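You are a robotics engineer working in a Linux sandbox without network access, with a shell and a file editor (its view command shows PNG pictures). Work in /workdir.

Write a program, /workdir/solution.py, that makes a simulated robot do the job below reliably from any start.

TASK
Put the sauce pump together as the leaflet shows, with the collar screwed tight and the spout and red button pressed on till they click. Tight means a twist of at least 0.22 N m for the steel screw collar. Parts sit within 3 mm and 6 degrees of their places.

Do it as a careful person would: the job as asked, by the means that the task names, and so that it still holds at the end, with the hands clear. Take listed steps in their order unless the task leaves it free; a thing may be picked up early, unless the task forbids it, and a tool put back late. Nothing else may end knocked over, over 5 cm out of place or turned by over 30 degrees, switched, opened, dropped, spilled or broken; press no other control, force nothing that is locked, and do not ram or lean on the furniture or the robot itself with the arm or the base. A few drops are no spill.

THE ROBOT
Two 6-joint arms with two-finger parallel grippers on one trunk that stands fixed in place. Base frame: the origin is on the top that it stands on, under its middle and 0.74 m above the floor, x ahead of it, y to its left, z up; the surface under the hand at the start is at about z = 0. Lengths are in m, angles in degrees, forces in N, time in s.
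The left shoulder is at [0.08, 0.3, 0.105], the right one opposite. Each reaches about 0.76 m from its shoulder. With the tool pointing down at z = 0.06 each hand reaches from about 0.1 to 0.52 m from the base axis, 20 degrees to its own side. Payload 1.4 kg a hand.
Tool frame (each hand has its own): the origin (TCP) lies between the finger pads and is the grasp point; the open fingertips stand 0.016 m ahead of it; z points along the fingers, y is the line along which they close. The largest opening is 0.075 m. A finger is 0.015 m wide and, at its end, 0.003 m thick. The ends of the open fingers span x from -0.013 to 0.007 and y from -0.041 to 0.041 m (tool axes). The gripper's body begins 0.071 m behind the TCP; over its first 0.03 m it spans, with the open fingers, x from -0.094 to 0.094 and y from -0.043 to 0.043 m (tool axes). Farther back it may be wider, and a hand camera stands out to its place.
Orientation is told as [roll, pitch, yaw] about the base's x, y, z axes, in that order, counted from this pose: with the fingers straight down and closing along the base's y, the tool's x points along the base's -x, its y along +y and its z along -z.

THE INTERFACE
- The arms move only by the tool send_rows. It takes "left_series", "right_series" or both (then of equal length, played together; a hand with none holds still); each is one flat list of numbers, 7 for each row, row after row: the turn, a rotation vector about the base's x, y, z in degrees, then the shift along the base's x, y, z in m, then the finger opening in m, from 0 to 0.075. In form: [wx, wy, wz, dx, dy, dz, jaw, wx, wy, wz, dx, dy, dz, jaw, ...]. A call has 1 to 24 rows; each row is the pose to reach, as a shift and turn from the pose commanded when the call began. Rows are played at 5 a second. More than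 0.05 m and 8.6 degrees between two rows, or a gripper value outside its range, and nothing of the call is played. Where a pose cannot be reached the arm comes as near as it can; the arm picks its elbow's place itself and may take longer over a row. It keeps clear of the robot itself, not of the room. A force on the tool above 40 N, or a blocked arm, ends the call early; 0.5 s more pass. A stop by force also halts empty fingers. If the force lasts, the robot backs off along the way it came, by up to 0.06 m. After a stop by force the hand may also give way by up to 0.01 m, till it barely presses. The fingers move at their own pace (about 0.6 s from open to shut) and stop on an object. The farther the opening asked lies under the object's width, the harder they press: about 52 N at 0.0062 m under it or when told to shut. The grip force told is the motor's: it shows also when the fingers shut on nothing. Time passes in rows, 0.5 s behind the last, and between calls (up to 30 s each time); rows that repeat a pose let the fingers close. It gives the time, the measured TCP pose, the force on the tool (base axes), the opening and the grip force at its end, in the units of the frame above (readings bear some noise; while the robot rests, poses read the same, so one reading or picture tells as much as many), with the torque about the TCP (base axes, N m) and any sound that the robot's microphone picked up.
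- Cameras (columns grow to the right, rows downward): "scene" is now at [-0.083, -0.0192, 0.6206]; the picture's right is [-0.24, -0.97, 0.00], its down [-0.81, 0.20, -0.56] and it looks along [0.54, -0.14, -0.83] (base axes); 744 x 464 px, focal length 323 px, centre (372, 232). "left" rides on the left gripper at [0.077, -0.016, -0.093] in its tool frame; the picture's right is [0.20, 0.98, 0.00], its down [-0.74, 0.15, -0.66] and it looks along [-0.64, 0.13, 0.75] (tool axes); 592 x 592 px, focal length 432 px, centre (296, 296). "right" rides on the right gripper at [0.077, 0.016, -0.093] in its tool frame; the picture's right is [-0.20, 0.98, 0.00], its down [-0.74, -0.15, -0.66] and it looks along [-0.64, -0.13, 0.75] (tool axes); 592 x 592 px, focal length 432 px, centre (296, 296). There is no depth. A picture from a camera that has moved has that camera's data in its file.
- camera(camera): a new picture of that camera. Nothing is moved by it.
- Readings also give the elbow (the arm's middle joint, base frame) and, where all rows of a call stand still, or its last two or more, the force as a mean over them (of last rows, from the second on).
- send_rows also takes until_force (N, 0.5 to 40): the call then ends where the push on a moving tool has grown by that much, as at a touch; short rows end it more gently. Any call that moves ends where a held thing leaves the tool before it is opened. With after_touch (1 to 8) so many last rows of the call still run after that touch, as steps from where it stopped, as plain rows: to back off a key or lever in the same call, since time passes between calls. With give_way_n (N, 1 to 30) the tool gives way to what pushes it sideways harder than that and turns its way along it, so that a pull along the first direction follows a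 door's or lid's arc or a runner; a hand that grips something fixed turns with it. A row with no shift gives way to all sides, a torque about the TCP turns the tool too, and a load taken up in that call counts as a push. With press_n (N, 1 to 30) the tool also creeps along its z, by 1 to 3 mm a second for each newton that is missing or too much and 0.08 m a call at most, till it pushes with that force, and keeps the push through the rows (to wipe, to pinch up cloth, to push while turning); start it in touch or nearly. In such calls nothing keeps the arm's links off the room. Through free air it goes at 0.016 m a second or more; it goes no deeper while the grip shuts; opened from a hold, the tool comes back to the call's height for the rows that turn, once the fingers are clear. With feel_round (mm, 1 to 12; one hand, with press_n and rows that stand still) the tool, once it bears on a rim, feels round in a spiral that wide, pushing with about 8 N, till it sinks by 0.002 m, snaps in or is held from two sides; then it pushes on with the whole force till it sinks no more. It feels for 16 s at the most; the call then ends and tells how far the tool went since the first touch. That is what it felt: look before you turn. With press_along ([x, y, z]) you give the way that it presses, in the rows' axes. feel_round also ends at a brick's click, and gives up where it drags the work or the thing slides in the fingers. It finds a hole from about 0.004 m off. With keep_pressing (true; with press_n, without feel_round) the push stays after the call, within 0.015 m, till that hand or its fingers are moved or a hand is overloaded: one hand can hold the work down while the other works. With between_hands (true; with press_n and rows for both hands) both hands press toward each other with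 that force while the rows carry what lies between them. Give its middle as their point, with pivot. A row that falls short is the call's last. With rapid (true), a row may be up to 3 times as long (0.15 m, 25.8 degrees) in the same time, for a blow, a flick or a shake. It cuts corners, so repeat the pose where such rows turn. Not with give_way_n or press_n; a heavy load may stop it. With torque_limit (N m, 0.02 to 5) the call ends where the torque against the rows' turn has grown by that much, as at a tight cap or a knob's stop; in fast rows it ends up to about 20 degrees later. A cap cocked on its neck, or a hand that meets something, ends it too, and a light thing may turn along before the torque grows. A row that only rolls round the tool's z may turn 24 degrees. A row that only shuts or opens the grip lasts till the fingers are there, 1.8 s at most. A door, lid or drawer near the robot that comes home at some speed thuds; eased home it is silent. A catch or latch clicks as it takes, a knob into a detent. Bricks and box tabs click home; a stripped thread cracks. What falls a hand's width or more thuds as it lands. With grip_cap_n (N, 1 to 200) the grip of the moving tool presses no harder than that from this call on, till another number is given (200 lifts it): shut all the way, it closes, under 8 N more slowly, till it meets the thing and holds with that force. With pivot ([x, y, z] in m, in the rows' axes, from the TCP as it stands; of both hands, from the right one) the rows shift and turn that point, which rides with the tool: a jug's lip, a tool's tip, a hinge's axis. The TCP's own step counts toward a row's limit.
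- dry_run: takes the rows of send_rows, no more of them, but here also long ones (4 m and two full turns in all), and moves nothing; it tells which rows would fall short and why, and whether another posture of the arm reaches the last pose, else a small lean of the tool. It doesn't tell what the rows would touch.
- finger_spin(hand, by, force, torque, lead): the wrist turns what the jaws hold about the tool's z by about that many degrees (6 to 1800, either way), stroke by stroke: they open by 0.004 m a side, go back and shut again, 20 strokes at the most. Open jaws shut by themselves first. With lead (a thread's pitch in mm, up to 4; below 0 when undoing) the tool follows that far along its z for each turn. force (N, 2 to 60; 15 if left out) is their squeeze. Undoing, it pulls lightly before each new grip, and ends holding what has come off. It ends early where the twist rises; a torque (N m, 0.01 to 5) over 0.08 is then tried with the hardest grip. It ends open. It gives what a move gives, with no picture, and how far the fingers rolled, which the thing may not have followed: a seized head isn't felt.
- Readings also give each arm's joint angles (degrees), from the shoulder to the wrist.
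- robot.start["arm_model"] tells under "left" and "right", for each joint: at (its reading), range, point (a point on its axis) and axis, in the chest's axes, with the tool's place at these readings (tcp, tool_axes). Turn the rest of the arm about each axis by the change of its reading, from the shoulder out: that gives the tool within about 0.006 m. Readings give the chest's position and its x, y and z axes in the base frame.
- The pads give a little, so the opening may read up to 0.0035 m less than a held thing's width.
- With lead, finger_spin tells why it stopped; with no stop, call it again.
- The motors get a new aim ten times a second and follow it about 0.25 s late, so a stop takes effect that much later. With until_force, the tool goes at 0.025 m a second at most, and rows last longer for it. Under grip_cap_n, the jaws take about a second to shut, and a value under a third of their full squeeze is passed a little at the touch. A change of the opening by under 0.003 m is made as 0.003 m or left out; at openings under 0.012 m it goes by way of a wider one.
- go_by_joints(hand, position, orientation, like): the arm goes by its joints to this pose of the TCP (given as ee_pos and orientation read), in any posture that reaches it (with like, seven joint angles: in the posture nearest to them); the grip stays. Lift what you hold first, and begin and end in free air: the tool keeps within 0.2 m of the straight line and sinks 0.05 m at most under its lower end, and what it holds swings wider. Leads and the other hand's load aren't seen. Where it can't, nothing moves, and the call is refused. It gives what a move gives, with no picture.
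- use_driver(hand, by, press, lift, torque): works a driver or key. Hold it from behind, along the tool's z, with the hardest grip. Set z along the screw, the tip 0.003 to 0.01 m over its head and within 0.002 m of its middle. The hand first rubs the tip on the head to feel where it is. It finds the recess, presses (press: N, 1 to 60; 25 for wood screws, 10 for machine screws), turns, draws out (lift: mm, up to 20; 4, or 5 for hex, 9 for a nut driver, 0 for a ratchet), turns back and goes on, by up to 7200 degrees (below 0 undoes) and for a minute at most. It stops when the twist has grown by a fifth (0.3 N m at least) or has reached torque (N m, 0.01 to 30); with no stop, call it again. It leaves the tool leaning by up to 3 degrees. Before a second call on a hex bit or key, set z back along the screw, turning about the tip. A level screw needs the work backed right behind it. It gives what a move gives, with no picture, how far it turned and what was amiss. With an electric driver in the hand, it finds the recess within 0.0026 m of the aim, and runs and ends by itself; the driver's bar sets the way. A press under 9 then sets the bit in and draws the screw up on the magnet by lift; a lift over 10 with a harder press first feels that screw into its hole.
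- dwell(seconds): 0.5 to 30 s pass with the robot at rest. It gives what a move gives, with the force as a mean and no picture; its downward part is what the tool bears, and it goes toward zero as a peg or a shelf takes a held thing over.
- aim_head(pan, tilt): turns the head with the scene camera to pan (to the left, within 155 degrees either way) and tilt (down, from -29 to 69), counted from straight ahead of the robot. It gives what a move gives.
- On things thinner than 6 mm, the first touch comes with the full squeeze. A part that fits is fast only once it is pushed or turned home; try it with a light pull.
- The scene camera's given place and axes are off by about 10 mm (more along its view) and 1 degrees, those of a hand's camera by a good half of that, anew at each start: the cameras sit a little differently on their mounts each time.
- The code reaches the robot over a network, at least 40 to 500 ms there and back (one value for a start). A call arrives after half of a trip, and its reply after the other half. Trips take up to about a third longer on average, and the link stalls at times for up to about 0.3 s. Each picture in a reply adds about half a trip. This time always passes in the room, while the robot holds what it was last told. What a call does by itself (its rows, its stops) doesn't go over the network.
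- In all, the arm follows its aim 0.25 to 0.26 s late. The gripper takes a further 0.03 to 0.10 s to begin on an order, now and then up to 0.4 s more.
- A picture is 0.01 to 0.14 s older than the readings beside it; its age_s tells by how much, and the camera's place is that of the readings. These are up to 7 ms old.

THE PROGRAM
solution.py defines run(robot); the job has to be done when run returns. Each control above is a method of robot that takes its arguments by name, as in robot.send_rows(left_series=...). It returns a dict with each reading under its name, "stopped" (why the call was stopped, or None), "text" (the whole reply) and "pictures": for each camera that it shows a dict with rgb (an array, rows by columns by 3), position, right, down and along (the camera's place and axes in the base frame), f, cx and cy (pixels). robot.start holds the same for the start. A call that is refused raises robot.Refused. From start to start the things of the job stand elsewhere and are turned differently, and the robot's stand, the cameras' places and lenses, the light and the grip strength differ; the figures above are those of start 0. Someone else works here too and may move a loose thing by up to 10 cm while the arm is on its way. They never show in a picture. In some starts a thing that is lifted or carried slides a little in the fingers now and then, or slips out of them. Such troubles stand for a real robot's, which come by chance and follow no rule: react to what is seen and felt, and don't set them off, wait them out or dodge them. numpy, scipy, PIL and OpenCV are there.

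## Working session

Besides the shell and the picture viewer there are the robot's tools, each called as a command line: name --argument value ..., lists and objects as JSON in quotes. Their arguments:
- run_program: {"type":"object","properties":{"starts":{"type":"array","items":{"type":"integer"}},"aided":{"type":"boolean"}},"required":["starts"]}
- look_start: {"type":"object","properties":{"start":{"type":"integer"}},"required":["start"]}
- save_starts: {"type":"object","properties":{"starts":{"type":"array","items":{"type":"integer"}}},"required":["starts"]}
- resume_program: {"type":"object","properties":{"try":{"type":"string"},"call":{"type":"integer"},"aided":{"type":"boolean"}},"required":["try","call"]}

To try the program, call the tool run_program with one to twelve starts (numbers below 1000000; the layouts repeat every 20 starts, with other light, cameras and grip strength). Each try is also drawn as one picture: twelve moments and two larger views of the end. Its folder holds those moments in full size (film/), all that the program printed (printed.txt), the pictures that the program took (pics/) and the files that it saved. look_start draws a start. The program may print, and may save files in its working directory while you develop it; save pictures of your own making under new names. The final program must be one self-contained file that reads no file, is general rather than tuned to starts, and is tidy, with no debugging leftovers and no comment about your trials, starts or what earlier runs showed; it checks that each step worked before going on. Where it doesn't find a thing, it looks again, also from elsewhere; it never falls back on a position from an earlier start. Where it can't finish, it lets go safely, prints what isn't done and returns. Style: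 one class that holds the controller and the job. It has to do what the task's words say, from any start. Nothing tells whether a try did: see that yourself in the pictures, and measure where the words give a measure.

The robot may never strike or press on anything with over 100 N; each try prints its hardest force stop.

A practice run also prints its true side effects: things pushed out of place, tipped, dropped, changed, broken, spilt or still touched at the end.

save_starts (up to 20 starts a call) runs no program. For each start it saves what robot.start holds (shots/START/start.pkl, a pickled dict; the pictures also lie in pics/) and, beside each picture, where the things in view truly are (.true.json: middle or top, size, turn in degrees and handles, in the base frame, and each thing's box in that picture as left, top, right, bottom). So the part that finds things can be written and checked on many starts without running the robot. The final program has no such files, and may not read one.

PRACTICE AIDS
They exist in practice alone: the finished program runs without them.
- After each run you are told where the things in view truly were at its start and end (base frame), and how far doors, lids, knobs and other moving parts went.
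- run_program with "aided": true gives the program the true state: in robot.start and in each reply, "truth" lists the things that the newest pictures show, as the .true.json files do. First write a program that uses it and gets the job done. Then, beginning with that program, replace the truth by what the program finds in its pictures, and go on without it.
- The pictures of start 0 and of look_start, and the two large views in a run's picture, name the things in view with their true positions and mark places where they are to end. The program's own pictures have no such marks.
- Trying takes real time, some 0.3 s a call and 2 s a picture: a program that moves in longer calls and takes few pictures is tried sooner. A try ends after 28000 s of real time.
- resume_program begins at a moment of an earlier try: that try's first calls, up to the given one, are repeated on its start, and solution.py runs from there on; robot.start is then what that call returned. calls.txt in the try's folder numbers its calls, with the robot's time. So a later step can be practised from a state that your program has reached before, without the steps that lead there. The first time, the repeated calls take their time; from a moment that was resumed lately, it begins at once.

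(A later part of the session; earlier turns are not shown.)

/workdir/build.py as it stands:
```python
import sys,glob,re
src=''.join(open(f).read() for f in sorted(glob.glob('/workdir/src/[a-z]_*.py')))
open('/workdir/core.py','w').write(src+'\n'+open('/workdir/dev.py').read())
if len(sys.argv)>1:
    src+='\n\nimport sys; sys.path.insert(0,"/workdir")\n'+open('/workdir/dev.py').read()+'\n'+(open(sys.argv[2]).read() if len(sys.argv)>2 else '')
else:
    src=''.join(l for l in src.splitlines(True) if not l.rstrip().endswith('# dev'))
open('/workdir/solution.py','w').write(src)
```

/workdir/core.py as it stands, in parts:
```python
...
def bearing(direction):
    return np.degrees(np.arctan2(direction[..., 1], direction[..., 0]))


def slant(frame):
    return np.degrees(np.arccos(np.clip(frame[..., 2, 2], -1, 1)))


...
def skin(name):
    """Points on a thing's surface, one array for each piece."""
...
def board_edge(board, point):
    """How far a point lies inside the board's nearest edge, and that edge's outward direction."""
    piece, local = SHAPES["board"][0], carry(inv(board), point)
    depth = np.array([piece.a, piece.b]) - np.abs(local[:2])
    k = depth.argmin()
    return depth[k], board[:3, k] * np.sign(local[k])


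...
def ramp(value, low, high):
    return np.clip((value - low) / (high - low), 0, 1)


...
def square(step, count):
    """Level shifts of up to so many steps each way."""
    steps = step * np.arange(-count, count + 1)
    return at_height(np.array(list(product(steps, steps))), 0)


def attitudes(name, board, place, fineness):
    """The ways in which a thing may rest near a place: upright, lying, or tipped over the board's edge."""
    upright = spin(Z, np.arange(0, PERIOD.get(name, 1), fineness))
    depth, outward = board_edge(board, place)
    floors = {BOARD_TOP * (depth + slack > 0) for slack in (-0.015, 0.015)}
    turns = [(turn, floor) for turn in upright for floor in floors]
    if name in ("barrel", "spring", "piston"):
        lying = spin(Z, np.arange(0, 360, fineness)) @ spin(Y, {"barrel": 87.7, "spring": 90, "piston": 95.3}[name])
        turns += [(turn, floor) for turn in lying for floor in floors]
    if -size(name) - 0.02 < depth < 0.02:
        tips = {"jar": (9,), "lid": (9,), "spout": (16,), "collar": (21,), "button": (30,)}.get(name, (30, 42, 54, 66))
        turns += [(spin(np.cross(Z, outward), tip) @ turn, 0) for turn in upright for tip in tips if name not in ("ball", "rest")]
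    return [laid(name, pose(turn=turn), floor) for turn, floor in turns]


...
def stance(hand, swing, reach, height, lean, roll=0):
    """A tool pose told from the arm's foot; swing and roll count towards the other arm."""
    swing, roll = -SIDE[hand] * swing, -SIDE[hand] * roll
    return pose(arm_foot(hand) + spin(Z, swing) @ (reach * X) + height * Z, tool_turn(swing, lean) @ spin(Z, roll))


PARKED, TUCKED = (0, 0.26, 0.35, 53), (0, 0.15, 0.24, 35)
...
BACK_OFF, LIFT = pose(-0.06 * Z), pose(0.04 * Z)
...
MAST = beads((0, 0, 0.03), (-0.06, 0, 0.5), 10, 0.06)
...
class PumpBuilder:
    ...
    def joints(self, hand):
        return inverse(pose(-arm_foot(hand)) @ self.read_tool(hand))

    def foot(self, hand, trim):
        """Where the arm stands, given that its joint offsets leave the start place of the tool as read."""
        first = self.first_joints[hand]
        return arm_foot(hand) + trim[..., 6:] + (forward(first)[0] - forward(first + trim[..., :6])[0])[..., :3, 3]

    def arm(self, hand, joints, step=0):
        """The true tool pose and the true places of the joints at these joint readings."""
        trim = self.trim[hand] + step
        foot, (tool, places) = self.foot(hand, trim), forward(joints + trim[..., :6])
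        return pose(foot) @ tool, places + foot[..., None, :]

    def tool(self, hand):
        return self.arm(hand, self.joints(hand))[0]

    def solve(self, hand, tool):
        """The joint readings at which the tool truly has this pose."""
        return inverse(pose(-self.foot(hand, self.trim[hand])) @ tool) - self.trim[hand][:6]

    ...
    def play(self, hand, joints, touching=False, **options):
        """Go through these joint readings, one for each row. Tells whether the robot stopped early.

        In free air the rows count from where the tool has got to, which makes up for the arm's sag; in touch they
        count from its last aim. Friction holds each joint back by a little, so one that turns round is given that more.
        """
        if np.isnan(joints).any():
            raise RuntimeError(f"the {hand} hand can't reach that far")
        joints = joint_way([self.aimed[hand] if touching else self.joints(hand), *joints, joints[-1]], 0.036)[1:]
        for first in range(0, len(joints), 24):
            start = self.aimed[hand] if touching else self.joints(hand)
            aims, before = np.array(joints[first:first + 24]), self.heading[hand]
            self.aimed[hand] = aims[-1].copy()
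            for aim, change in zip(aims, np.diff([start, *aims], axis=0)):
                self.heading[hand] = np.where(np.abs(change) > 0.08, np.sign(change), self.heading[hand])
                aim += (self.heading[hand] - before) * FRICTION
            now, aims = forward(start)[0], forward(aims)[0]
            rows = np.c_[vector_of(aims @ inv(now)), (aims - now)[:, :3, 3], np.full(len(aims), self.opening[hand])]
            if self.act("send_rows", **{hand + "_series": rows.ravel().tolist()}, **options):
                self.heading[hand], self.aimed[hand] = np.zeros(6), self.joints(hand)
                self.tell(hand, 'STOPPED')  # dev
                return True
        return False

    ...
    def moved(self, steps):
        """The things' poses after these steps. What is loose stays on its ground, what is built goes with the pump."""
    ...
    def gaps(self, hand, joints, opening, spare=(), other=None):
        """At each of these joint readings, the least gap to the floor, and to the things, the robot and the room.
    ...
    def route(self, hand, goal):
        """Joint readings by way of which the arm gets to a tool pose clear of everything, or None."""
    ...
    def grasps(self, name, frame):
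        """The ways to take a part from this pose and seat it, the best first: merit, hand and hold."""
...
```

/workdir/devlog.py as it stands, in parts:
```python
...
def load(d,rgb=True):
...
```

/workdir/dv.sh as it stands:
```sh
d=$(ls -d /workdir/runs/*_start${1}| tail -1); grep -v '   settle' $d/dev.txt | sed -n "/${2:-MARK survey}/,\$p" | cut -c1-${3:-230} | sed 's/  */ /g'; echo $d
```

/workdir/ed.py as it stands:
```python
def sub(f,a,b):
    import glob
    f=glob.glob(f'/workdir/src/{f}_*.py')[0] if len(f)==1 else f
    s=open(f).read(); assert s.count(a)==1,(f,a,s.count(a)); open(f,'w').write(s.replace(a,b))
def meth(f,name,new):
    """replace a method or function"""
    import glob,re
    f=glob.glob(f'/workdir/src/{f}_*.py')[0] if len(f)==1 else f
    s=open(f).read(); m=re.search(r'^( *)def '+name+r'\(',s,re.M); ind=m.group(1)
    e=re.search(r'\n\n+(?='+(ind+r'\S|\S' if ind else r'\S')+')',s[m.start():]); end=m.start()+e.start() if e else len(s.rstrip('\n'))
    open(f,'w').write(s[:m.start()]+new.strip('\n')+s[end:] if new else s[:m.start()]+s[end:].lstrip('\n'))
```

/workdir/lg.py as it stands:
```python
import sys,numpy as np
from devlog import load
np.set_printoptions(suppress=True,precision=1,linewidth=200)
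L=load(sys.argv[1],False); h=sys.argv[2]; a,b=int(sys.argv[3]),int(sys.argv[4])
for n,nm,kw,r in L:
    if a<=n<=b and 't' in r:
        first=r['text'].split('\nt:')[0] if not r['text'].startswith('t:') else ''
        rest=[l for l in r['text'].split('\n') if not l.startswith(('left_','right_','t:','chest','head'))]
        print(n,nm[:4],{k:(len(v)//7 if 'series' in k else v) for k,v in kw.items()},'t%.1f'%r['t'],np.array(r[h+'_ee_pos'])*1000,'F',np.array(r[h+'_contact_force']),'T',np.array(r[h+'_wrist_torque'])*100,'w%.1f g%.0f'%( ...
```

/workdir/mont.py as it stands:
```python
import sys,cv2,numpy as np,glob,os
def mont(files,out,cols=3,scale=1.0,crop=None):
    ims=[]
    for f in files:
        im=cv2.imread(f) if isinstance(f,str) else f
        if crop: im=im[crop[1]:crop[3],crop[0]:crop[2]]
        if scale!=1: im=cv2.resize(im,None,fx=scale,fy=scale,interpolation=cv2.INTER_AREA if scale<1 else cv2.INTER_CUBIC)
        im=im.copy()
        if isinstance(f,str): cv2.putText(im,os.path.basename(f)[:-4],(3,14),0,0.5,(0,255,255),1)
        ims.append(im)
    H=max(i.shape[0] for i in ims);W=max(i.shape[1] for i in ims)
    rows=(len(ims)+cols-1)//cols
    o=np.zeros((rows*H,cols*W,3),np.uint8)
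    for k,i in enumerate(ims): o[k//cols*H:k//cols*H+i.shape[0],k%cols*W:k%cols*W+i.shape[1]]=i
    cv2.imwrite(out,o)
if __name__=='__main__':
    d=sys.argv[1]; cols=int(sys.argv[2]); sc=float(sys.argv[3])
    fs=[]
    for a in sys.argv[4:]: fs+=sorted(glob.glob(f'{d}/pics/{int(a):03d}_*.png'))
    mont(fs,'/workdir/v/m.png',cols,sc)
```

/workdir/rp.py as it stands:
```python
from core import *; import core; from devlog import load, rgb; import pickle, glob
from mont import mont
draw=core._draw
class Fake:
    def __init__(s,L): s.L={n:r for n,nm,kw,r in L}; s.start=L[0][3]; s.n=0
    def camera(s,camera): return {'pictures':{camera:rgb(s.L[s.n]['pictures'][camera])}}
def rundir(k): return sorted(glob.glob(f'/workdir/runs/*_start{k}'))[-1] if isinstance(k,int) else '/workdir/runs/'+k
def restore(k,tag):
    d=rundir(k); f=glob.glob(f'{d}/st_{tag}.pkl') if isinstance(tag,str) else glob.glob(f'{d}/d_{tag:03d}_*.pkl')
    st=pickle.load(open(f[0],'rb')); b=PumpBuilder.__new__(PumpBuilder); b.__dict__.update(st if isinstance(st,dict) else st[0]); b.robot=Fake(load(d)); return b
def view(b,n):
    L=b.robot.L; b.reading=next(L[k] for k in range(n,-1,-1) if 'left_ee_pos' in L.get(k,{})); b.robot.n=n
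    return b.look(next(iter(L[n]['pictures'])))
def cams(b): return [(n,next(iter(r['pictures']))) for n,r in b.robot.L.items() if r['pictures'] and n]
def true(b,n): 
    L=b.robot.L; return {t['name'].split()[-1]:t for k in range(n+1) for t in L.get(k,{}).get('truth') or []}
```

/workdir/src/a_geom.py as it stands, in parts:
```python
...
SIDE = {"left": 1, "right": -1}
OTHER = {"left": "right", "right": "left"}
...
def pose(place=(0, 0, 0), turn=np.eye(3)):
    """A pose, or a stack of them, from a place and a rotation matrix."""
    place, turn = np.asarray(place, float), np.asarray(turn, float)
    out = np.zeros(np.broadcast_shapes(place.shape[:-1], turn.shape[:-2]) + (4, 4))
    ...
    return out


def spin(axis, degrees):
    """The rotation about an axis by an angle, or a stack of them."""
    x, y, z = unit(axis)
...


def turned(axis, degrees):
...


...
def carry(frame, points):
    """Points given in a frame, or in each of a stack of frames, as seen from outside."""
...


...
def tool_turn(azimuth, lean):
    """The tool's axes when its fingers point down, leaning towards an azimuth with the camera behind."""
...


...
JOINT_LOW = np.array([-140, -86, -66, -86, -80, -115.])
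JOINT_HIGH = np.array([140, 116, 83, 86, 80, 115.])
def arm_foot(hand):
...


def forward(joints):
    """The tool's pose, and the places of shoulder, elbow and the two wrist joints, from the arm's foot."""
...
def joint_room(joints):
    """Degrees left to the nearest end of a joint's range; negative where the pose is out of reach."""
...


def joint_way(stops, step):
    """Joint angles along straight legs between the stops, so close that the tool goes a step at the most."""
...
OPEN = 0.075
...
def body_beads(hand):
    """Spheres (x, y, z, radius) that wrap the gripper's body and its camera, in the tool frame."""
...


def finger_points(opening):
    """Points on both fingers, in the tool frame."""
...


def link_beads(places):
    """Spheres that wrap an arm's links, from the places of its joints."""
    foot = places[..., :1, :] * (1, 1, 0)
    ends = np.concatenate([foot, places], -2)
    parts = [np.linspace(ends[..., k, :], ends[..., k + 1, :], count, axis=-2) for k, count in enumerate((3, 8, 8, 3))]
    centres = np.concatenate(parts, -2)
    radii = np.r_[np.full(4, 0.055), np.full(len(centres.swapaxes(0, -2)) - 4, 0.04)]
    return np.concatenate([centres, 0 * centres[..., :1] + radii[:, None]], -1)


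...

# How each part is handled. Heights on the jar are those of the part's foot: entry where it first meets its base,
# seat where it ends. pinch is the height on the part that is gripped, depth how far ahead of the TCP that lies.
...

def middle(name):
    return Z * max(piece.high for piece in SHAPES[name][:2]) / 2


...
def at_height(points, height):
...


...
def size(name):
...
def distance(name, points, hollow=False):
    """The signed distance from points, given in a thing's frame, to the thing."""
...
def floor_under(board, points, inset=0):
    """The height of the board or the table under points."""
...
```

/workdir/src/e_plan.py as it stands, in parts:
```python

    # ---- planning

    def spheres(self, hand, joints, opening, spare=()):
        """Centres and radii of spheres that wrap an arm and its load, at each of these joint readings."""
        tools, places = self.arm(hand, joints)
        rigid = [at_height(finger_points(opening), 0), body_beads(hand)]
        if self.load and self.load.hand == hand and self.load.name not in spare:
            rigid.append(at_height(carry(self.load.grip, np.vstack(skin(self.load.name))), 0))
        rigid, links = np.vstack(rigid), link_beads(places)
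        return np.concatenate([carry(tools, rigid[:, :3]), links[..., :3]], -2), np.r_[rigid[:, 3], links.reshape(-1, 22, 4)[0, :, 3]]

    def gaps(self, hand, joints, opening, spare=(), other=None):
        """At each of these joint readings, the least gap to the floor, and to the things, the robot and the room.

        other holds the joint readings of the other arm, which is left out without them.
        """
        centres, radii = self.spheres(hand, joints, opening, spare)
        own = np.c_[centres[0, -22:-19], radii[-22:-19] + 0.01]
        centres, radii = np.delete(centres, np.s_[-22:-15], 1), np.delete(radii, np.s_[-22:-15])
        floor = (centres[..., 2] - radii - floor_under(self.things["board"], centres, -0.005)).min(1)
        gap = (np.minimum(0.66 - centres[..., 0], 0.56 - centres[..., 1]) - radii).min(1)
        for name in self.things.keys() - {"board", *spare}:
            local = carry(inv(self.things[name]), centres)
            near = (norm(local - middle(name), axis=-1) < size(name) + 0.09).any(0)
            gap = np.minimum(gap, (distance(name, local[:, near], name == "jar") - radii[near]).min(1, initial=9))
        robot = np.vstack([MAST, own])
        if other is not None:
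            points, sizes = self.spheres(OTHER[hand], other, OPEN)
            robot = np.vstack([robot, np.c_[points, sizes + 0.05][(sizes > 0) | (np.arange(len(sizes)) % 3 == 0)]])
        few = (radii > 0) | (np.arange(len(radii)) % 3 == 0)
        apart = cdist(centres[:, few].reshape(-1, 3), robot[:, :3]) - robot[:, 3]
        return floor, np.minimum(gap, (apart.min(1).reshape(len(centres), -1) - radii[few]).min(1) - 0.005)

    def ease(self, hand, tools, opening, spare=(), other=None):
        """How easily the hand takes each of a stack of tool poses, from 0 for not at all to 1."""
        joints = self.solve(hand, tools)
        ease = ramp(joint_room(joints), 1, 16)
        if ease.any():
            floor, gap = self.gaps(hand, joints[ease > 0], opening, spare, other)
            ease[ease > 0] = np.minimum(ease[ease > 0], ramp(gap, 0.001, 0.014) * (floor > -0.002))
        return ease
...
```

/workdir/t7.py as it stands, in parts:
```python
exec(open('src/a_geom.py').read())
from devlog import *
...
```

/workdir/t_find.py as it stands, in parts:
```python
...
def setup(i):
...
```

resume_program --try "023_start14" --call 339 --aided true

```text
start 14: the program crashed; ended at 506 s after 8 calls; force stops 0; side effects: pump lid is still touched; picture: runs/024_start14/film.png
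truly, at the start (base frame, m): steel pump jar middle [0.223, -0.048, 0.068], turned -89.0 degrees; black pump lid middle [0.345, 0.122, 0.029], turned -89.0 degrees; white pump barrel middle [0.287, 0.227, 0.065], turned -168.0 degrees; steel valve ball middle [0.225, 0.104, 0.03], turned -89.0 degrees; steel spring middle [0.22, 0.164, 0.04], turned 73.0 degrees; blue piston middle [0.329, -0.241, 0.052], turned -111.0 degrees; steel screw collar middle [0.381, -0.312, 0.025], turned -135.0 degrees; black pump spout middle [0.185, -0.338, 0.029], turned -130.0 degrees; red push button middle [0.191, -0.152, 0.02], turned -68.0 degrees; ball rest middle [0.225, 0.104, 0.018], turned -89.0 degrees; green prep board middle [0.304, -0.045, 0.006], turned -89.0 degrees; sauce pump leaflet middle [0.559, 0.024, 0.133], turned -89.0 degrees
truly, at the end (base frame, m): steel pump jar middle [0.215, -0.056, 0.074], turned -129.0 degrees; black pump lid middle [0.21, -0.062, 0.138], turned -130.0 degrees; blue piston middle [0.207, -0.065, 0.175], turned -107.0 degrees; steel screw collar middle [0.209, -0.064, 0.155], turned -138.0 degrees; black pump spout middle [0.185, -0.338, 0.029], turned -130.0 degrees; red push button middle [0.191, -0.152, 0.02], turned -68.0 degrees; green prep board middle [0.304, -0.044, 0.006], turned -89.0 degrees; ball rest middle [0.226, 0.103, 0.017], turned -91.0 degrees; sauce pump leaflet middle [0.559, 0.024, 0.133], turned -89.0 degrees
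Traceback (most recent call last):
  File "solution.py", line 1476, in run
    take(b,name); h=b.load.hand; truth(b,name,'piston','jar'); b.mark(name+'_over'); P=b.load.grip[:3,3]
    ~~~~^^^^^^^^
  File "solution.py", line 1430, in take
    try: b.take(name); b.bring(); return
         ~~~~~~^^^^^^
  File "solution.py", line 1319, in take
    self.travel(hand, self.things[name] @ hold @ BACK_OFF)
    ~~~~~~~~~~~^^^^^^^^^^^^^^^^^^^^^^^^^^^^^^^^^^^^^^^^^^^
  File "solution.py", line 1229, in travel
    if stops is None or self.play(hand, stops):
                        ~~~~~~~~~^^^^^^^^^^^^^
  File "solution.py", line 838, in play
    if self.act("send_rows", **{hand + "_series": rows.ravel().tolist()}, **options):
       ~~~~~~~~^^^^^^^^^^^^^^^^^^^^^^^^^^^^^^^^^^^^^^^^^^^^^^^^^^^^^^^^^^^^^^^^^^^^^
  File "solution.py", line 786, in act
    self.reading = getattr(self.robot, control)(**arguments)
                   ~~~~~~~~~~~~~~~~~~~~~~~~~~~~^^^^^^^^^^^^^
  File "/workdir/devlog.py", line 14, in call
    r=getattr(s._r,name)(**kw); s._put(name,kw,r); s.truth=r.get('truth',s.truth); return r
Refused: row 1 steps farther than a row can; nothing moved
```

```bash
cd /workdir && sh dv.sh 14 take 330
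```

```text
[345 500s] take spout left 0.34 lean 55
/workdir/runs/024_start14
```

```bash
cd /workdir && python3 lg.py runs/024_start14 right 340 348 200; python3 lg.py runs/024_start14 left 343 348 200
```

```text
340 send {'right_series': 2} t491.0 [225.6 -58.3 171.9] F [-0.2 -0.4 -1.7] T [-3. -2.  1.] w47.5 g58  right joints allow a turn about the tool's z of: [60.0, -60.0]
341 send {'right_series': 2} t492.1 [225.8 -57.4 172.1] F [ 0.8  0.4 -0.9] T [ 1.  2. -2.] w70.5 g0  right joints allow a turn about the tool's z of: [60.0, -60.0]
342 send {'right_series': 4} t493.5 [188.1 -62.3 228.6] F [-0.9 -1.5 -0.5] T [ 0.  1. -1.] w70.5 g0  right joints allow a turn about the tool's z of: [50.0, 0.0]
343 send {'left_series': 12} t496.9 [188.1 -62.2 228.6] F [-0.4 -0.3 -0.3] T [ 3. -1. -1.] w70.5 g0  left joints allow a turn about the tool's z of: [120.0, -130.0]
344 send {'right_series': 13} t500.5 [ 324.6 -296.7  346.6] F [ 0.8  0.1 -0.3] T [ 1. -1. -1.] w70.5 g0  right joints allow a turn about the tool's z of: [130.0, -120.0]
346 send {'left_series': 24} t506.4 [ 324.6 -296.7  346.7] F [0.5 0.3 0.3] T [ 1. -4. -1.] w70.5 g0  left joints allow a turn about the tool's z of: [120.0, -120.0]
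343 send {'left_series': 12} t496.9 [324.3 295.7 328.8] F [-0.9 -0.7 -1. ] T [ 2. -1.  7.] w75.1 g0  left joints allow a turn about the tool's z of: [120.0, -130.0]
344 send {'right_series': 13} t500.5 [324.3 295.7 328.8] F [-0.4 -0.1  0.1] T [0. 0. 1.] w75.1 g0  right joints allow a turn about the tool's z of: [130.0, -120.0]
346 send {'left_series': 24} t506.4 [ 303.1 -237.8  138.6] F [0.3 5.4 6.4] T [ 99.  50. -47.] w62.1 g0  left joints allow a turn about the tool's z of: [120.0, -120.0]
```

View /workdir/runs/024_start14/film.png

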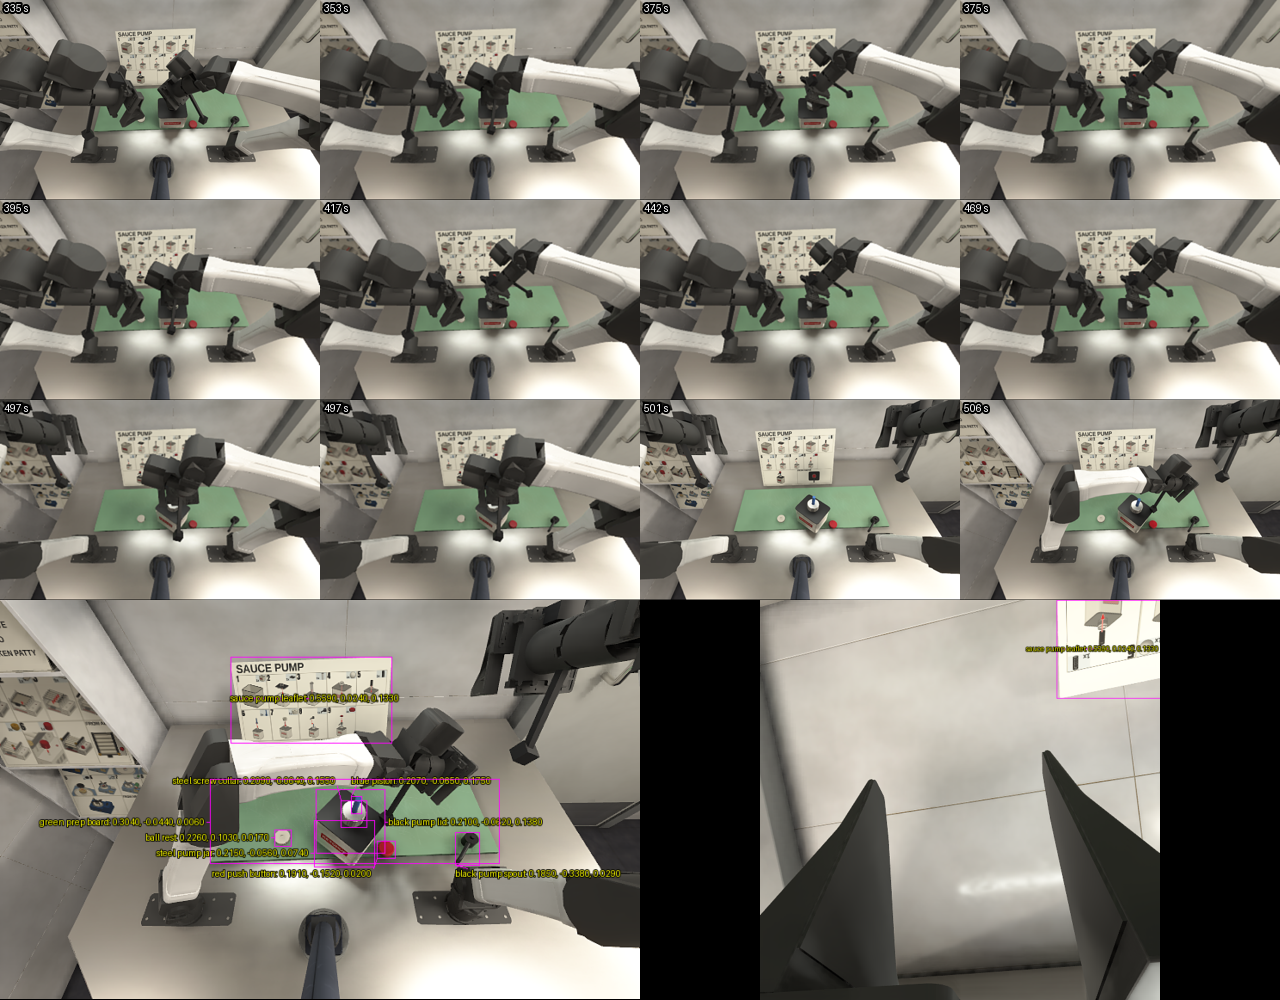

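```bash
cd /workdir && export OMP_NUM_THREADS=1 OPENBLAS_NUM_THREADS=1 && python3 build.py && cat > t_x.py <<'E'
from rp import *
import time
b=restore('023_start14','s11'); LL=load(rundir('024_start14'),False); R={n:r for n,_,_,r in LL}; K={n:kw for n,_,kw,_ in LL}
b.things['collar']=pose((*b.things['barrel'][:2,3],0.137)); b.built.append('collar')
b.things=b.moved({'pump':np.array([-0.003,-0.002,0,0,0,-40])})
b.reading=R[344]; h='left'; b.trim[h]=b.calibrated[h]; print(b.trim[h]*np.r_[[1]*6,[1000]*3])
t=time.time(); m,h,hold=b.grasps('spout',b.things['spout']); print(time.time()-t,m,h)
goal=b.things['spout']@hold@BACK_OFF
stops=b.route(h,goal); print(np.array(stops)); way=joint_way([b.joints(h),*stops],0.02)
print((np.minimum(*b.gaps(h,way,0.062,other=b.joints('right')))*1000).astype(int))
b.reading=R[346]; print(b.joints(h),b.gaps(h,b.joints(h)[None],0.062))
print(carry(b.tool(h),body_beads(h)[15,:3]), carry(b.tool(h),b.mount[h][:3,3]), b.mount[h][:3,3])
E
python3 t_x.py; python3 - <<'E'
import cv2,glob
from mont import mont
fs=sorted(glob.glob('/workdir/runs/024_start14/film/*')); print(fs[-4:])
a=cv2.imread(fs[-3]); b=cv2.imread(fs[0]); print(a.shape)
cv2.imwrite('/workdir/v/m.png',cv2.resize(a[a.shape[0]//4:a.shape[0]*3//4,a.shape[1]//3:a.shape[1]*5//6],None,fx=3,fy=3,interpolation=cv2.INTER_CUBIC))
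E
```

```text
[-0.5 -0.  -0.2 -5.   1.1 -2.3 -0.   1.9  1.3]
0.15722370147705078 0.33859321894197075 left
[[ -1.5 -20.   -8.6  70.9   0.7   0.9]
 [-76.8  47.2 -22.1  15.3   4.7  -1.8]
 [-76.8  47.2 -22.1  15.3   4.7  -1.8]]
[ 40  40  40  40  40  40  40  40  40  40  40  40  40  40  40  41  41  41  41  41  41  41  41  42  42  42  42  43  43  43  43  44  33  23  14   8   7   9   0  -7 -15  -3  10  23  12  -5 -22 -39 -54
 -54]
[-66.9  35.4 -21.2  22.8   4.2   1.1] (array([0.1]), array([0.]))
[ 0.2 -0.1  0.1] [ 0.2 -0.2  0.1] [ 0.1 -0.  -0.1]
['/workdir/runs/024_start14/film/08_497s.png', '/workdir/runs/024_start14/film/09_497s.png', '/workdir/runs/024_start14/film/10_501s.png', '/workdir/runs/024_start14/film/11_506s.png']
(400, 640, 3)
```

View /workdir/v/m.png

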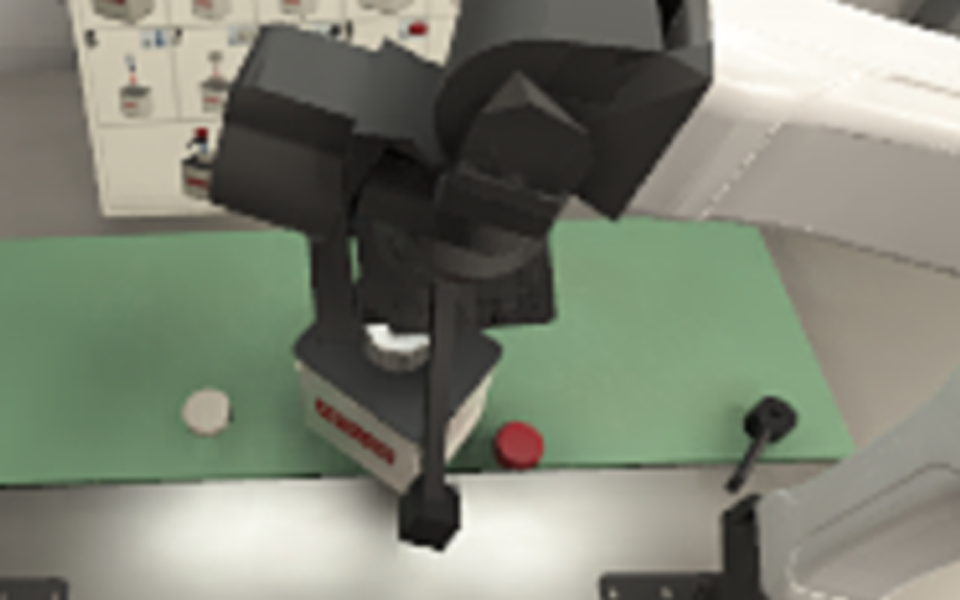

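```bash
cd /workdir && export OMP_NUM_THREADS=1 OPENBLAS_NUM_THREADS=1 && cat > t_slip.py <<'E'
import glob,sys,numpy as np
from devlog import load
np.set_printoptions(suppress=True,precision=0,linewidth=200)
for run in sorted(glob.glob('runs/*'))[int(sys.argv[1]) if len(sys.argv)>1 else 0:]:
    try: L=load(run,False)
    except Exception: continue
    for i,(n,nm,kw,r) in enumerate(L):
        if 'left the tool' in r.get('text',''):
            h='left' if 'left_series' in kw else 'right'
            print(run,n,len(kw[h+'_series'])//7,[l for l in r['text'].split('\n') if 'left the' in l or 'heard' in l])
            for m,_,k,q in L[max(i-3,0):i+1]:
                if 't' in q: print('    ',m,q['t'],np.array(q[h+'_ee_pos'])*1000,q[h+'_width'])
E
python3 t_slip.py; grep -h TROUBLE runs/*/dev.txt | cut -d']' -f2 | sort | uniq -c; cat t_plan.py; cat data.py | head -40
```

```text
runs/007_start10 28 5 ['stopped in row 5 (left hand): the held thing left the tool; the commanded pose is now the measured one']
     25 49.9 [419. 196.  50.] 0.0688
     26 51.1 [422. 194.  44.] 0.0688
     27 52.2 [423. 193.  43.] 0.0381
     28 54.0 [420. 194.  74.] 0.0
runs/008_start10 6 5 ['stopped in row 5 (left hand): the held thing left the tool; the commanded pose is now the measured one']
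     3 33.8 [420. 195.  50.] 0.0688
     4 34.9 [422. 193.  43.] 0.0688
     5 36.3 [422. 193.  42.] 0.0381
     6 38.0 [420. 194.  75.] 0.0
      1  TROUBLE the left hand finds no free way
      1  TROUBLE the left hand missed the spring
      1  TROUBLE the lid slipped out of the left hand
      3  TROUBLE the right hand finds no free way
      2  TROUBLE the spring doesn't show clearly
from t_find import *
def two(i):
    b,V,th=setup(i); b.things=pickle.load(open(f'v/things{i}.pkl','rb')); t=time.time()
    if 'rest' in b.things: b.things['ball']=pose(Z*.010)@b.things['rest']
    b.things['jar']=laid('jar',pose(b.things['jar'][:3,3],spin(Z,bearing(b.things['jar'][:3,0]))),.012)
    b.built=['jar']; o=f"{i} jar{(b.things['jar'][:2,3]*100).round()}"
    for n in PARTS:
        if n in b.things:
            m,h,hold=b.grasps(n,b.things[n]); o+=f" {n[:3]} {h[0]}{m:.2f}/{180-slant(hold):.0f}"
        b.things[n]=b.things['jar']@pose(Z*PARTS[n].seat); b.built.append(n)
    return o+f' {time.time()-t:.0f}s'
if __name__=='__main__':
  with Pool(2) as p:
    for s in p.imap(two,list(map(int,sys.argv[1:])) or range(20)): print(s,flush=True)
import glob, numpy as np
from devlog import load, rgb
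DIRS={int(d.split('start')[1])%20:d for d in sorted(glob.glob('/workdir/runs/00[456]_start*'))}
def survey(i):
    L=load(DIRS[i]); pics=[(c,p,r) for n,nm,kw,r in L[1:] for c,p in r['pictures'].items()]
    th={}
    for n,nm,kw,r in L:
        for t in r.get('truth') or []: th[t['name'].split()[-1]]=t
    return L,pics,th
```

```bash
cd /workdir && export OMP_NUM_THREADS=1 OPENBLAS_NUM_THREADS=1 && cat t_find.py | head -30; cat > t_x.py <<'E'
from core import *; from data import survey; import pickle
for i in range(20):
    T=pickle.load(open(f'v/things{i}.pkl','rb')); j=T['jar']; B=T['board']
    pts=[carry(B,(x,y,0)) for x in np.arange(-0.07,0.071,0.01) for y in np.arange(-0.3,0.3,0.01)]
    sk=np.vstack([carry(T[n],np.vstack(skin(n))) for n in T if n not in('jar','board')])
    gap=cdist(np.array(pts)[:,:2],sk[:,:2]).min(1)
    o=''
    for need in (0.085,0.1):
        ok=[p for p,g in zip(pts,gap) if g>need]; best=min(ok,key=lambda p:norm(p[:2]-(0.28,0))) if ok else np.zeros(3); o+=str((best[:2]*100).round())
    print(i,'jar',(j[:2,3]*100).round(),'slant',round(slant(j)),'depth',round(board_edge(B,j[:3,3])[0]*1000),'board',(B[:2,3]*100).round(),round(bearing(B[:3,0])),'free',o)
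E
python3 t_x.py
```

```text
from viz import *; from data import *; from mont import mont; import time,sys,pickle
np.set_printoptions(suppress=True,precision=1,linewidth=150)
from multiprocessing import Pool
cv2.setNumThreads(1)
def setup(i):
    L,pics,th=survey(i); r=Replay(L); b=PumpBuilder(r); V=r.views(b)
    b.things,b.trim,b.mount,pl=pickle.load(open(f'v/cal{i}.pkl','rb'))
    for w,p in zip(V,pl): w.play=p; b.cover(w)
    return b,V[:1]+V[2:5]+V[6:9],th
def one(i):
    b,V,th=setup(i); t=time.time()
    B=b.things['board']; tb=pose((*th['board']['centre'][:2],0),spin(Z,th['board']['yaw']+90)); W=tb@inv(B)
    o=[f"{i}"]
    for n in ('lid','jar','button','piston','spout','barrel','collar','rest','spring'):
        f=b.find(n,V)
        if not f: o.append(f'{n}:NONE{b.note}'); continue
        if n=='jar': o.append(f'({b.read_label(V):.2f})')
        F=W@b.things[n]; e=norm(carry(F,middle(n))-true_mid(th[n]))*1000; de=slant(F)-th[n]['tilt']
        dy=wrapped(bearing(F[:3,0])-th[n]['yaw'],180 if n=='lid' else 360) if n in('jar','lid','spout') else 0
        o.append(f"{n[:3]} {b.note[1]:.2f}"+(f" **e{e:.0f} t{de:.0f} y{dy:.0f}" if e>4 or abs(de)>4 or abs(dy)>3 else ''))
    cv2.imwrite(f'v/f{i}.png',draw(b,V[0],cover=True)[200:770,120:1440]); mont([draw(b,w,sc=1) for w in V[1:]],f'v/c{i}.png',3)
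    pickle.dump(b.things,open(f'v/things{i}.pkl','wb'))
    return ' '.join(o)+f' {time.time()-t:.0f}s'
if __name__=='__main__':
    with Pool(2) as p:
        for s in p.imap(one,list(map(int,sys.argv[1:])) or range(20)): print(s,flush=True)
0 jar [ 31. -11.] slant 0 depth 99 board [ 34. -11.] 0 free [ 39. -12.][27. 18.]
1 jar [15. -7.] slant 10 depth -8 board [ 29. -12.] 0 free [26. -7.][26. -9.]
2 jar [29. 11.] slant 0 depth 72 board [34. 10.] 0 free [28.  0.][28.  0.]
3 jar [15. -2.] slant 9 depth -12 board [29. -5.] 0 free [28. -2.][25. -2.]
4 jar [26. -5.] slant 0 depth 46 board [34. -1.] 0 free [28.  0.][28.  0.]
5 jar [22.  4.] slant 0 depth 13 board [34.  1.] 2 free [28. -0.][28. -0.]
6 jar [ 38. -24.] slant 0 depth 37 board [29. -1.] 0 free [28.  0.][27. -1.]
7 jar [18. -9.] slant 0 depth 18 board [ 29. -11.] 0 free [25. -7.][24. -8.]
8 jar [15. -3.] slant 9 depth -8 board [29. -6.] 0 free [36. -9.][ 22. -13.]
9 jar [ 28. -13.] slant 0 depth 68 board [34. -1.] 0 free [31.  0.][32. -2.]
10 jar [31. -1.] slant 0 depth 99 board [34. -1.] 0 free [28.  0.][28. -2.]
11 jar [22. -4.] slant 0 depth 8 board [34. -8.] 0 free [ 27. -17.][ 32. -23.]
12 jar [22. -5.] slant 0 depth 56 board [29. -7.] 2 free [27. -2.][27. -4.]
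13 jar [21.  1.] slant 0 depth 9 board [33. -2.] 3 free [28.  0.][27.  0.]
14 jar [22. -5.] slant 0 depth 48 board [30. -5.] 1 free [26. -2.][25. -3.]
15 jar [25. -2.] slant 0 depth 39 board [34.  5.] 3 free [28.  0.][28.  0.]
16 jar [32. -8.] slant 0 depth 111 board [34. -6.] 0 free [28. -2.][28. -3.]
17 jar [18. -1.] slant 0 depth 17 board [29. -1.] 0 free [26. -0.][24. -1.]
18 jar [33. -2.] slant 0 depth 113 board [34. -1.] 0 free [28. -0.][28. -0.]
19 jar [21. -7.] slant 0 depth 1 board [ 34. -11.] 0 free [30. -6.][28. -8.]
```

```bash
cd /workdir && python3 - <<'E'
from ed import *
s=open('src/a_geom.py').read()
i=s.index('# How each part is handled.'); j=s.index('def middle(')
s=s[:i]+'''# How each part is handled, in the order of the leaflet. seat is the height of its foot over the jar's when it is in
# place. pinch is the height on the part that is gripped, depth how far ahead of the TCP that lies.
Part = namedtuple("Part", "base seat width pinch depth lean")
PARTS = {
    "jar": Part("board", 0, 0.0025, 0.096, 0.004, 20),
    "lid": Part("jar", 0.104, 0.0394, 0.0255, 0.007, 25),
    "barrel": Part("lid", 0.041, 0.038, 0.102, 0.008, 35),
    "ball": Part("barrel", 0.047, 0.016, 0.008, 0.0115, 25),
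    "spring": Part("barrel", 0.063, 0.024, 0.042, 0.004, 35),
    "piston": Part("barrel", 0.118, 0.0116, 0.063, 0.002, 35),
    "collar": Part("piston", 0.125, 0.049, 0.0145, 0.007, 30),
    "spout": Part("piston", 0.185, 0.032, 0.0145, 0.007, 35),
    "button": Part("spout", 0.212, 0.04, 0.01, 0.0105, 35),
}
PERIOD = {"jar": 180, "lid": 180, "spout": 360}  # the turn after which a thing that isn't round looks the same
SLENDER = ("barrel", "spring", "piston")


def hold(name, azimuth, lean, depth=None):
    """The tool's pose in the frame of a part that it grips."""
    depth = PARTS[name].depth if depth is None else depth
    return pose(Z * PARTS[name].pinch, tool_turn(azimuth, lean)) @ pose(-np.multiply.outer(depth, Z))


@lru_cache(maxsize=16)
def holds(name):
    """All holds of a part, by azimuth and kind, and how well each kind suits it. The jar is held by a wall."""
    part = PARTS[name]
    leans = np.arange(-110, 111, 10) + part.lean % 10 if name in SLENDER else np.arange(-10, 61, 5)
    leans, depths = np.array(list(product(leans, sorted({part.depth, 0.0115 if name in SLENDER else part.depth})))).T
    liking = 1 - np.abs(leans - part.lean) / 200 - (depths - part.depth) * 10
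    if name == "jar":
        walls = [turned(Z, 90 * k) @ pose((0.0488, 0.0588)[k % 2] * Y) for k in range(4)]
        return np.array([wall @ hold(name, azimuth, leans) for wall in walls for azimuth in (0, 180)]), liking
    grid = hold(name, np.arange(0, 360, 10)[:, None], leans, depths)
    return grid, liking * (distance(name, carry(grid, finger_points(part.width + 0.006))).min(-1) > 0)


def gape(name):
    return min(PARTS[name].width + 0.03, OPEN)


def entry(name):
    """The height of a part's foot over the jar's when it is level with the top of its base."""
    return PARTS[PARTS[name].base].seat + 2 * middle(PARTS[name].base)[2]


def release_height(name, held):
    """The height of a part's foot at which it is let go: in its seat, or with the fingers just over its base."""
    tips = carry(held, finger_points(PARTS[name].width))[..., 2].min(-1)
    return np.maximum(PARTS[name].seat, (entry(name) + 0.004 - tips) * (name in ("ball", *SLENDER)))


def alike(name, frame):
    """A thing's pose, and for the spring also the one with its ends swapped."""
    return [frame, frame @ pose(2 * middle(name), spin(X, 180))] if name == "spring" else [frame]


'''+s[j:]
open('src/a_geom.py','w').write(s)
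sub('b','if name in ("barrel", "spring", "piston"):','if name in SLENDER:')
sub('c','''        joints = joint_way([self.aimed[hand] if touching else self.joints(hand), *joints, joints[-1]], 0.036)[1:]
        for first in range(0, len(joints), 24):
            start = self.aimed[hand] if touching else self.joints(hand)
''','''        joints = np.clip(joints, JOINT_LOW, JOINT_HIGH)
        joints = joint_way([self.aimed[hand] if touching else self.joints(hand), *joints, joints[-1]], 0.036)[1:]
        for first in range(0, len(joints), 24):
            start = self.aimed[hand] if touching or first else self.joints(hand)
''')
open('src/e_plan.py','w').write('''
    # ---- planning

    def spheres(self, hand, joints, opening, spare=()):
        """Centres and radii of spheres that wrap an arm and its load, at each of these joint readings."""
        tools, places = self.arm(hand, joints)
        rigid = [at_height(finger_points(opening), 0), body_beads(hand)]
        if self.load and self.load.hand == hand and self.load.name not in spare:
            rigid.append(at_height(carry(self.load.grip, np.vstack(skin(self.load.name))), 0))
        rigid, links = np.vstack(rigid), link_beads(places)
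        return np.concatenate([carry(tools, rigid[:, :3]), links[..., :3]], -2), np.r_[rigid[:, 3], links.reshape(-1, 22, 4)[0, :, 3]]

    def gaps(self, hand, joints, opening, spare=(), other=None):
        """At each of these joint readings, the least gap to the floor, to the things and the room, and to the robot.

        other holds the joint readings of the other arm, which is taken as parked without them.
        """
        centres, radii = self.spheres(hand, joints, opening, spare)
        own = np.c_[centres[0, -22:-19], radii[-22:-19] + 0.015]
        centres, radii = np.delete(centres, np.s_[-22:-15], 1), np.delete(radii, np.s_[-22:-15])
        floor = (centres[..., 2] - radii - floor_under(self.things["board"], centres, -0.005)).min(1)
        gap = (np.minimum(0.66 - centres[..., 0], 0.56 - centres[..., 1]) - radii).min(1)
        for name in self.things.keys() - {"board", *spare}:
            local = carry(inv(self.things[name]), centres)
            near = (norm(local - middle(name), axis=-1) < size(name) + 0.09).any(0)
            gap = np.minimum(gap, (distance(name, local[:, near], name == "jar") - radii[near]).min(1, initial=9))
        other = self.solve(OTHER[hand], stance(OTHER[hand], *PARKED)) if other is None else other
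        points, sizes = self.spheres(OTHER[hand], other, OPEN)
        robot, few = np.vstack([MAST, own, np.c_[points, sizes + 0.055][thinned(sizes)]]), thinned(radii)
        apart = (cdist(centres[:, few].reshape(-1, 3), robot[:, :3]) - robot[:, 3]).min(1)
        return np.array([floor, gap, (apart.reshape(len(centres), -1) - radii[few]).min(1)])

    def ease(self, hand, tools, opening, spare=(), other=None):
        """How easily the hand takes each of a stack of tool poses, from 0 for not at all to 1."""
        joints = self.solve(hand, tools)
        ease = ramp(joint_room(joints), 1, 16)
        if ease.any():
            floor, *gaps = self.gaps(hand, joints[ease > 0], opening, spare, other)
            ease[ease > 0] = np.minimum(ease[ease > 0], ramp(np.min(gaps, 0), 0.001, 0.014) * (floor > 0))
        return ease * (1 - np.nan_to_num(np.abs(joints[..., 4:]).sum(-1)) / 1500)

    def route(self, hand, goal):
        """Joint readings by way of which the arm gets to a tool pose clear of everything, or None."""
        ends = np.array([self.joints(hand), self.solve(hand, goal)])
        if joint_room(ends[1]) < 0:
            return None
        best = np.inf, None
        for posture, shares in product((PARKED, TUCKED), sorted(product((0, 0.2, 0.5, 1), repeat=2), key=sum)):
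            rise = (self.solve(hand, stance(hand, *posture)) - ends) * (0, 1, 1, 1, 1, 0)
            stops = [*(ends + rise * np.array(shares)[:, None]), ends[1]]
            way = joint_way([ends[0], *stops], 0.012)
            places = forward(way)[0][:, :3, 3]
            gaps = self.gaps(hand, way, self.opening[hand], other=self.joints(OTHER[hand]))
            need = np.minimum(gaps[:, :1] + 0.15 * norm(places - places[0], axis=1),
                              np.maximum(gaps[:, -1:], 0) + 0.15 * norm(places - places[-1], axis=1))
            lack = (np.minimum(need - 0.002, [[0.03], [0.03], [0.015]]) - gaps).max()
            if lack <= 0:
                return stops
            if lack < best[0] and (gaps > np.minimum(need - 0.01, [[0.012], [0.012], [0]])).all():
                best = lack, stops
        return best[1]

    def seats(self, name):
        """The poses that a part may have on the jar, at the height of the jar's foot."""
        return self.things["jar"] @ turned(Z, np.arange(0, 360, PERIOD.get(name, 10)))

    def seat_ease(self, hand, name, seats, held):
        """How easily the hand brings a part, held like this, down into each of these seats."""
        heights = np.stack(np.broadcast_arrays(entry(name) + HOVER, release_height(name, held)), -1)
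        tools = seats[..., None, :, :] @ pose(heights[..., None] * Z) @ held[..., None, :, :]
        return self.ease(hand, tools, gape(name), (name, *self.built[1:])).min(-1)

    def seating(self, hand, name):
        """How easily the hand seats a part, for each of its holds."""
        grid, liking = holds(name)
        seats = self.seats(name)[:, None, None] if name in PERIOD else self.things["jar"]
        return self.seat_ease(hand, name, seats, grid).max(0) * liking

    def handling(self, hand, name, frame):
        """How easily the hand takes a part from this pose, or sets it down there, for each of its holds."""
        grid, liking = holds(name)
        tools, spare = frame @ grid, (name, "rest") if name == "ball" else (name,)
        ease = ramp(np.abs(tools[..., 2, 1]), 0.75, 0.1) * (tools[..., 2, 2] < -0.2) * liking
        for step in (tools, tools @ BACK_OFF, LIFT @ tools):
            ease[ease > 0] = np.minimum(ease[ease > 0], self.ease(hand, step[ease > 0], gape(name), spare))
        return ease * (1 - 0.3 * ramp(norm(frame[:3, 3] - arm_foot(hand)), 0.35, 0.65))

    def grasp(self, name, frame, wishes):
        """The best way to take a part from this pose, given how well each hand's holds suit what comes next."""
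        options = []
        for hand, start in product(SIDE, alike(name, frame)):
            merit = np.minimum(wishes[hand], self.handling(hand, name, start))
            best = np.unravel_index(merit.argmax(), merit.shape)
            options.append(SimpleNamespace(merit=merit[best], hand=hand, start=start, hold=holds(name)[0][best]))
        return max(options, key=lambda option: option.merit)

    def stopovers(self, name, near):
        """Poses in which a part may be set down on free parts of the board, the best places first."""
        board = self.things["board"]
        places = carry(board, square(0.01, 32))
        places = places[floor_under(board, places, 0.065 if name == "jar" else 0.045) > 0]
        others = np.vstack([carry(frame, np.vstack(skin(other))) for other, frame in self.things.items()
                            if other not in (name, "board")])
        room = cdist(places[:, :2], others[:, :2]).min(1) - {"jar": 0.07, "lid": 0.075}.get(name, 0.025)
        score = np.minimum(room, 0.04 if name == "jar" else 0.07) * 2 - norm(places[:, :2] - near, axis=1)
        for _ in range(4):
            place = places[score.argmax()]
            score[norm(places - place, axis=1) < 0.07] = -9
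            for attitude in attitudes(name, board, place, 30):
                frame = pose(place - carry(attitude, middle(name)) * (1, 1, 0)) @ attitude
                level = slant(frame) < 1 or slant(frame) > 80
                if level and min(distance(name, carry(inv(frame), others))) > 0.008:
                    yield frame

    def plan(self, name):
        """The best way to take a part: for its seat, or else for a stopover from which it can be taken for its seat."""
        frame, seating = self.things[name], None
        best = SimpleNamespace(merit=0)
        if name != "jar":
            seating = {hand: self.seating(hand, name) for hand in SIDE}
            best = self.grasp(name, frame, seating)
            best.stopover = None
        near = WORK_PLACE if name == "jar" else (0.32, np.clip(frame[1, 3], -0.2, 0.2))
        for stopover in self.stopovers(name, near) if name != "ball" else ():
            if best.merit > 0.5:
                break
            onward = self.grasp(name, stopover, seating).merit if seating else 1
            if 0.7 * onward > best.merit:
                option = self.grasp(name, frame, {hand: self.handling(hand, name, stopover) for hand in SIDE})
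                option.merit, option.stopover = 0.7 * min(option.merit, onward), stopover
                best = max(best, option, key=lambda way: way.merit)
        if best.merit <= 0:
            raise RuntimeError(f"no hand can get at the {name}")
        return best
''')
sub('c','NECK = ','WORK_PLACE = (0.28, 0)\nHOVER = 0.02\nNECK = ')
sub('a','''def link_beads(''','''def thinned(radii):
    """Which spheres to keep for a rough test: all that have a size, and a third of the bare points."""
    return (radii > 0) | (np.arange(len(radii)) % 3 == 0)


def link_beads(''')
E
cat > t_plan.py <<'E'
from t_find import *
def two(i):
    b,V,th=setup(i); b.things=pickle.load(open(f'v/things{i}.pkl','rb')); t=time.time(); b.calibrated=dict(b.trim)
    if 'rest' in b.things: b.things['ball']=pose(Z*.010)@b.things['rest']
    o=f"{i}"
    for n in PARTS:
        j=b.things['jar']
        if n=='jar' and slant(j)<2 and board_edge(b.things['board'],j[:3,3])[0]>0.032 and norm(j[:2,3]-WORK_PLACE)<0.16: b.built=['jar']; continue
        if n in b.things:
            for k in range(3):
                try: p=b.plan(n)
                except RuntimeError as e: o+=f' {n} NONE'; break
                o+=f" {n[:3] if not k else '>'} {p.hand[0]}{p.merit*100:.0f}/{180-slant(p.hold):.0f}"
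                if p.stopover is None: break
                b.things[n]=p.stopover; o+=f"{(p.stopover[:2,3]*100).astype(int)}{'L' if slant(p.stopover)>1 else ''}"
                if n=='jar': break
        b.things[n]=b.things['jar']@pose(Z*PARTS[n].seat); b.built.append(n)
    return o+f' {time.time()-t:.0f}s'
if __name__=='__main__':
  with Pool(2) as p:
    for s in p.imap(two,list(map(int,sys.argv[1:])) or range(20)): print(s,flush=True)
E
export OMP_NUM_THREADS=1 OPENBLAS_NUM_THREADS=1; python3 build.py; python3 t_plan.py
```

```text
0 lid l92/30 bar l90/45 bal r95/25 spr l37/105[29 17]L > l62/95 pis r92/35 col r91/40 spo r92/40 but r54/0[ 31 -27] > r96/40 26s
1 jar r60/25[25 -9] lid l92/30 bar l95/45 bal l97/30 spr l98/35 pis r89/35 collar NONE spo r10/10[ 33 -23] > r91/45 but r99/35 17s
2 lid l97/25 bar l95/45 bal l97/25 spr l94/35 pis l88/35 col r95/40 spo r85/55 but r88/45 3s
3 jar r66/20[25 -3] lid l96/25 bar r82/35 bal l97/30 spr l99/35 pis r95/45 col r100/30 spout NONE but r93/35 17s
4 lid l93/30 bar l80/75 bal l100/25 spr l99/35 pis l99/35 col r93/35 spo r58/0[ 34 -19] > r92/35 but r84/40 5s
5 jar l65/30[27  0] lid l98/25 bar l95/45 bal l99/25 spr l98/35 col r97/35 but r95/40 3s
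6 jar r58/35[ 34 -12] lid l92/35 bar l90/55 bal l94/35 spr l95/45 pis l85/45 col r94/30 spo r87/35 but r81/40 8s
7 jar r63/40[22 -9] lid l95/25 bar l94/45 bal l97/30 spr l38/105[29 14]L > l62/95 pis r30/85 col r95/40 spout NONE button NONE 46s
8 jar r60/40[ 23 -14] lid l95/30 bar r81/45 bal l97/30 spr l96/35 pis r90/55 col r95/40 spo r62/15[ 36 -25] > r94/40 but l92/40 5s
9 lid l92/30 bar l91/45 bal l97/30 spr l71/75 pis l83/45 col l82/40 spo r55/5[ 41 -20] > r94/40 but r97/40 6s
10 lid l95/25 bar l91/45 bal l100/25 spr l99/35 pis l87/35 col r97/35 spo r53/30[ 32 -19] > r76/45 but r96/35 5s
11 jar r59/30[35  5] lid r91/30 bar l95/45 bal l95/35 spr l100/35 pis r95/35 spo r65/25[ 31 -20] > r93/40 but r61/10[ 31 -20] > r96/40 5s
12 lid l95/25 bar l94/45 bal l100/25 spr l97/35 pis r89/35 col r97/35 spo r58/0[ 31 -20] > r87/50 but r96/40 5s
13 jar r65/30[27  0] lid r95/25 bar l78/65 bal l99/25 pis l85/55 col r93/35 spo r85/45 but r97/35 3s
14 lid l97/25 bar l95/45 bal l97/30 spr l96/35 pis r100/35 col r97/35 spo r54/0[ 31 -19] > r98/35 but r92/40 6s
15 lid l98/25 bar l95/45 bal l98/25 spr l95/35 pis l95/35 col r97/35 spo r100/35 but r63/25[ 34 -16] > r97/40 4s
16 lid l93/25 bar l94/45 bal l97/30 spr l97/35 pis r95/35 col r97/35 spo r45/5[ 32 -25] > r93/35 but r51/35 14s
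17 jar l59/35[23 -1] lid l98/25 bar l45/105[26 19]L > l67/85 bal l97/25 spr l97/35 pis r91/45 col r97/35 spout NONE but l49/5[32 22] > l97/40 33s
18 lid l92/30 bar l100/35 bal l99/25 spr l42/55 pis r97/35 col r97/35 spo r93/35 but r96/40 23s
19 jar r68/25[31 -8] lid l93/25 bar l27/105[31  8]L > l62/95 bal l97/30 spr l77/65 pis r92/35 col r94/35 spo r55/5[ 32 -23] > r95/35 but r97/40 22s
```

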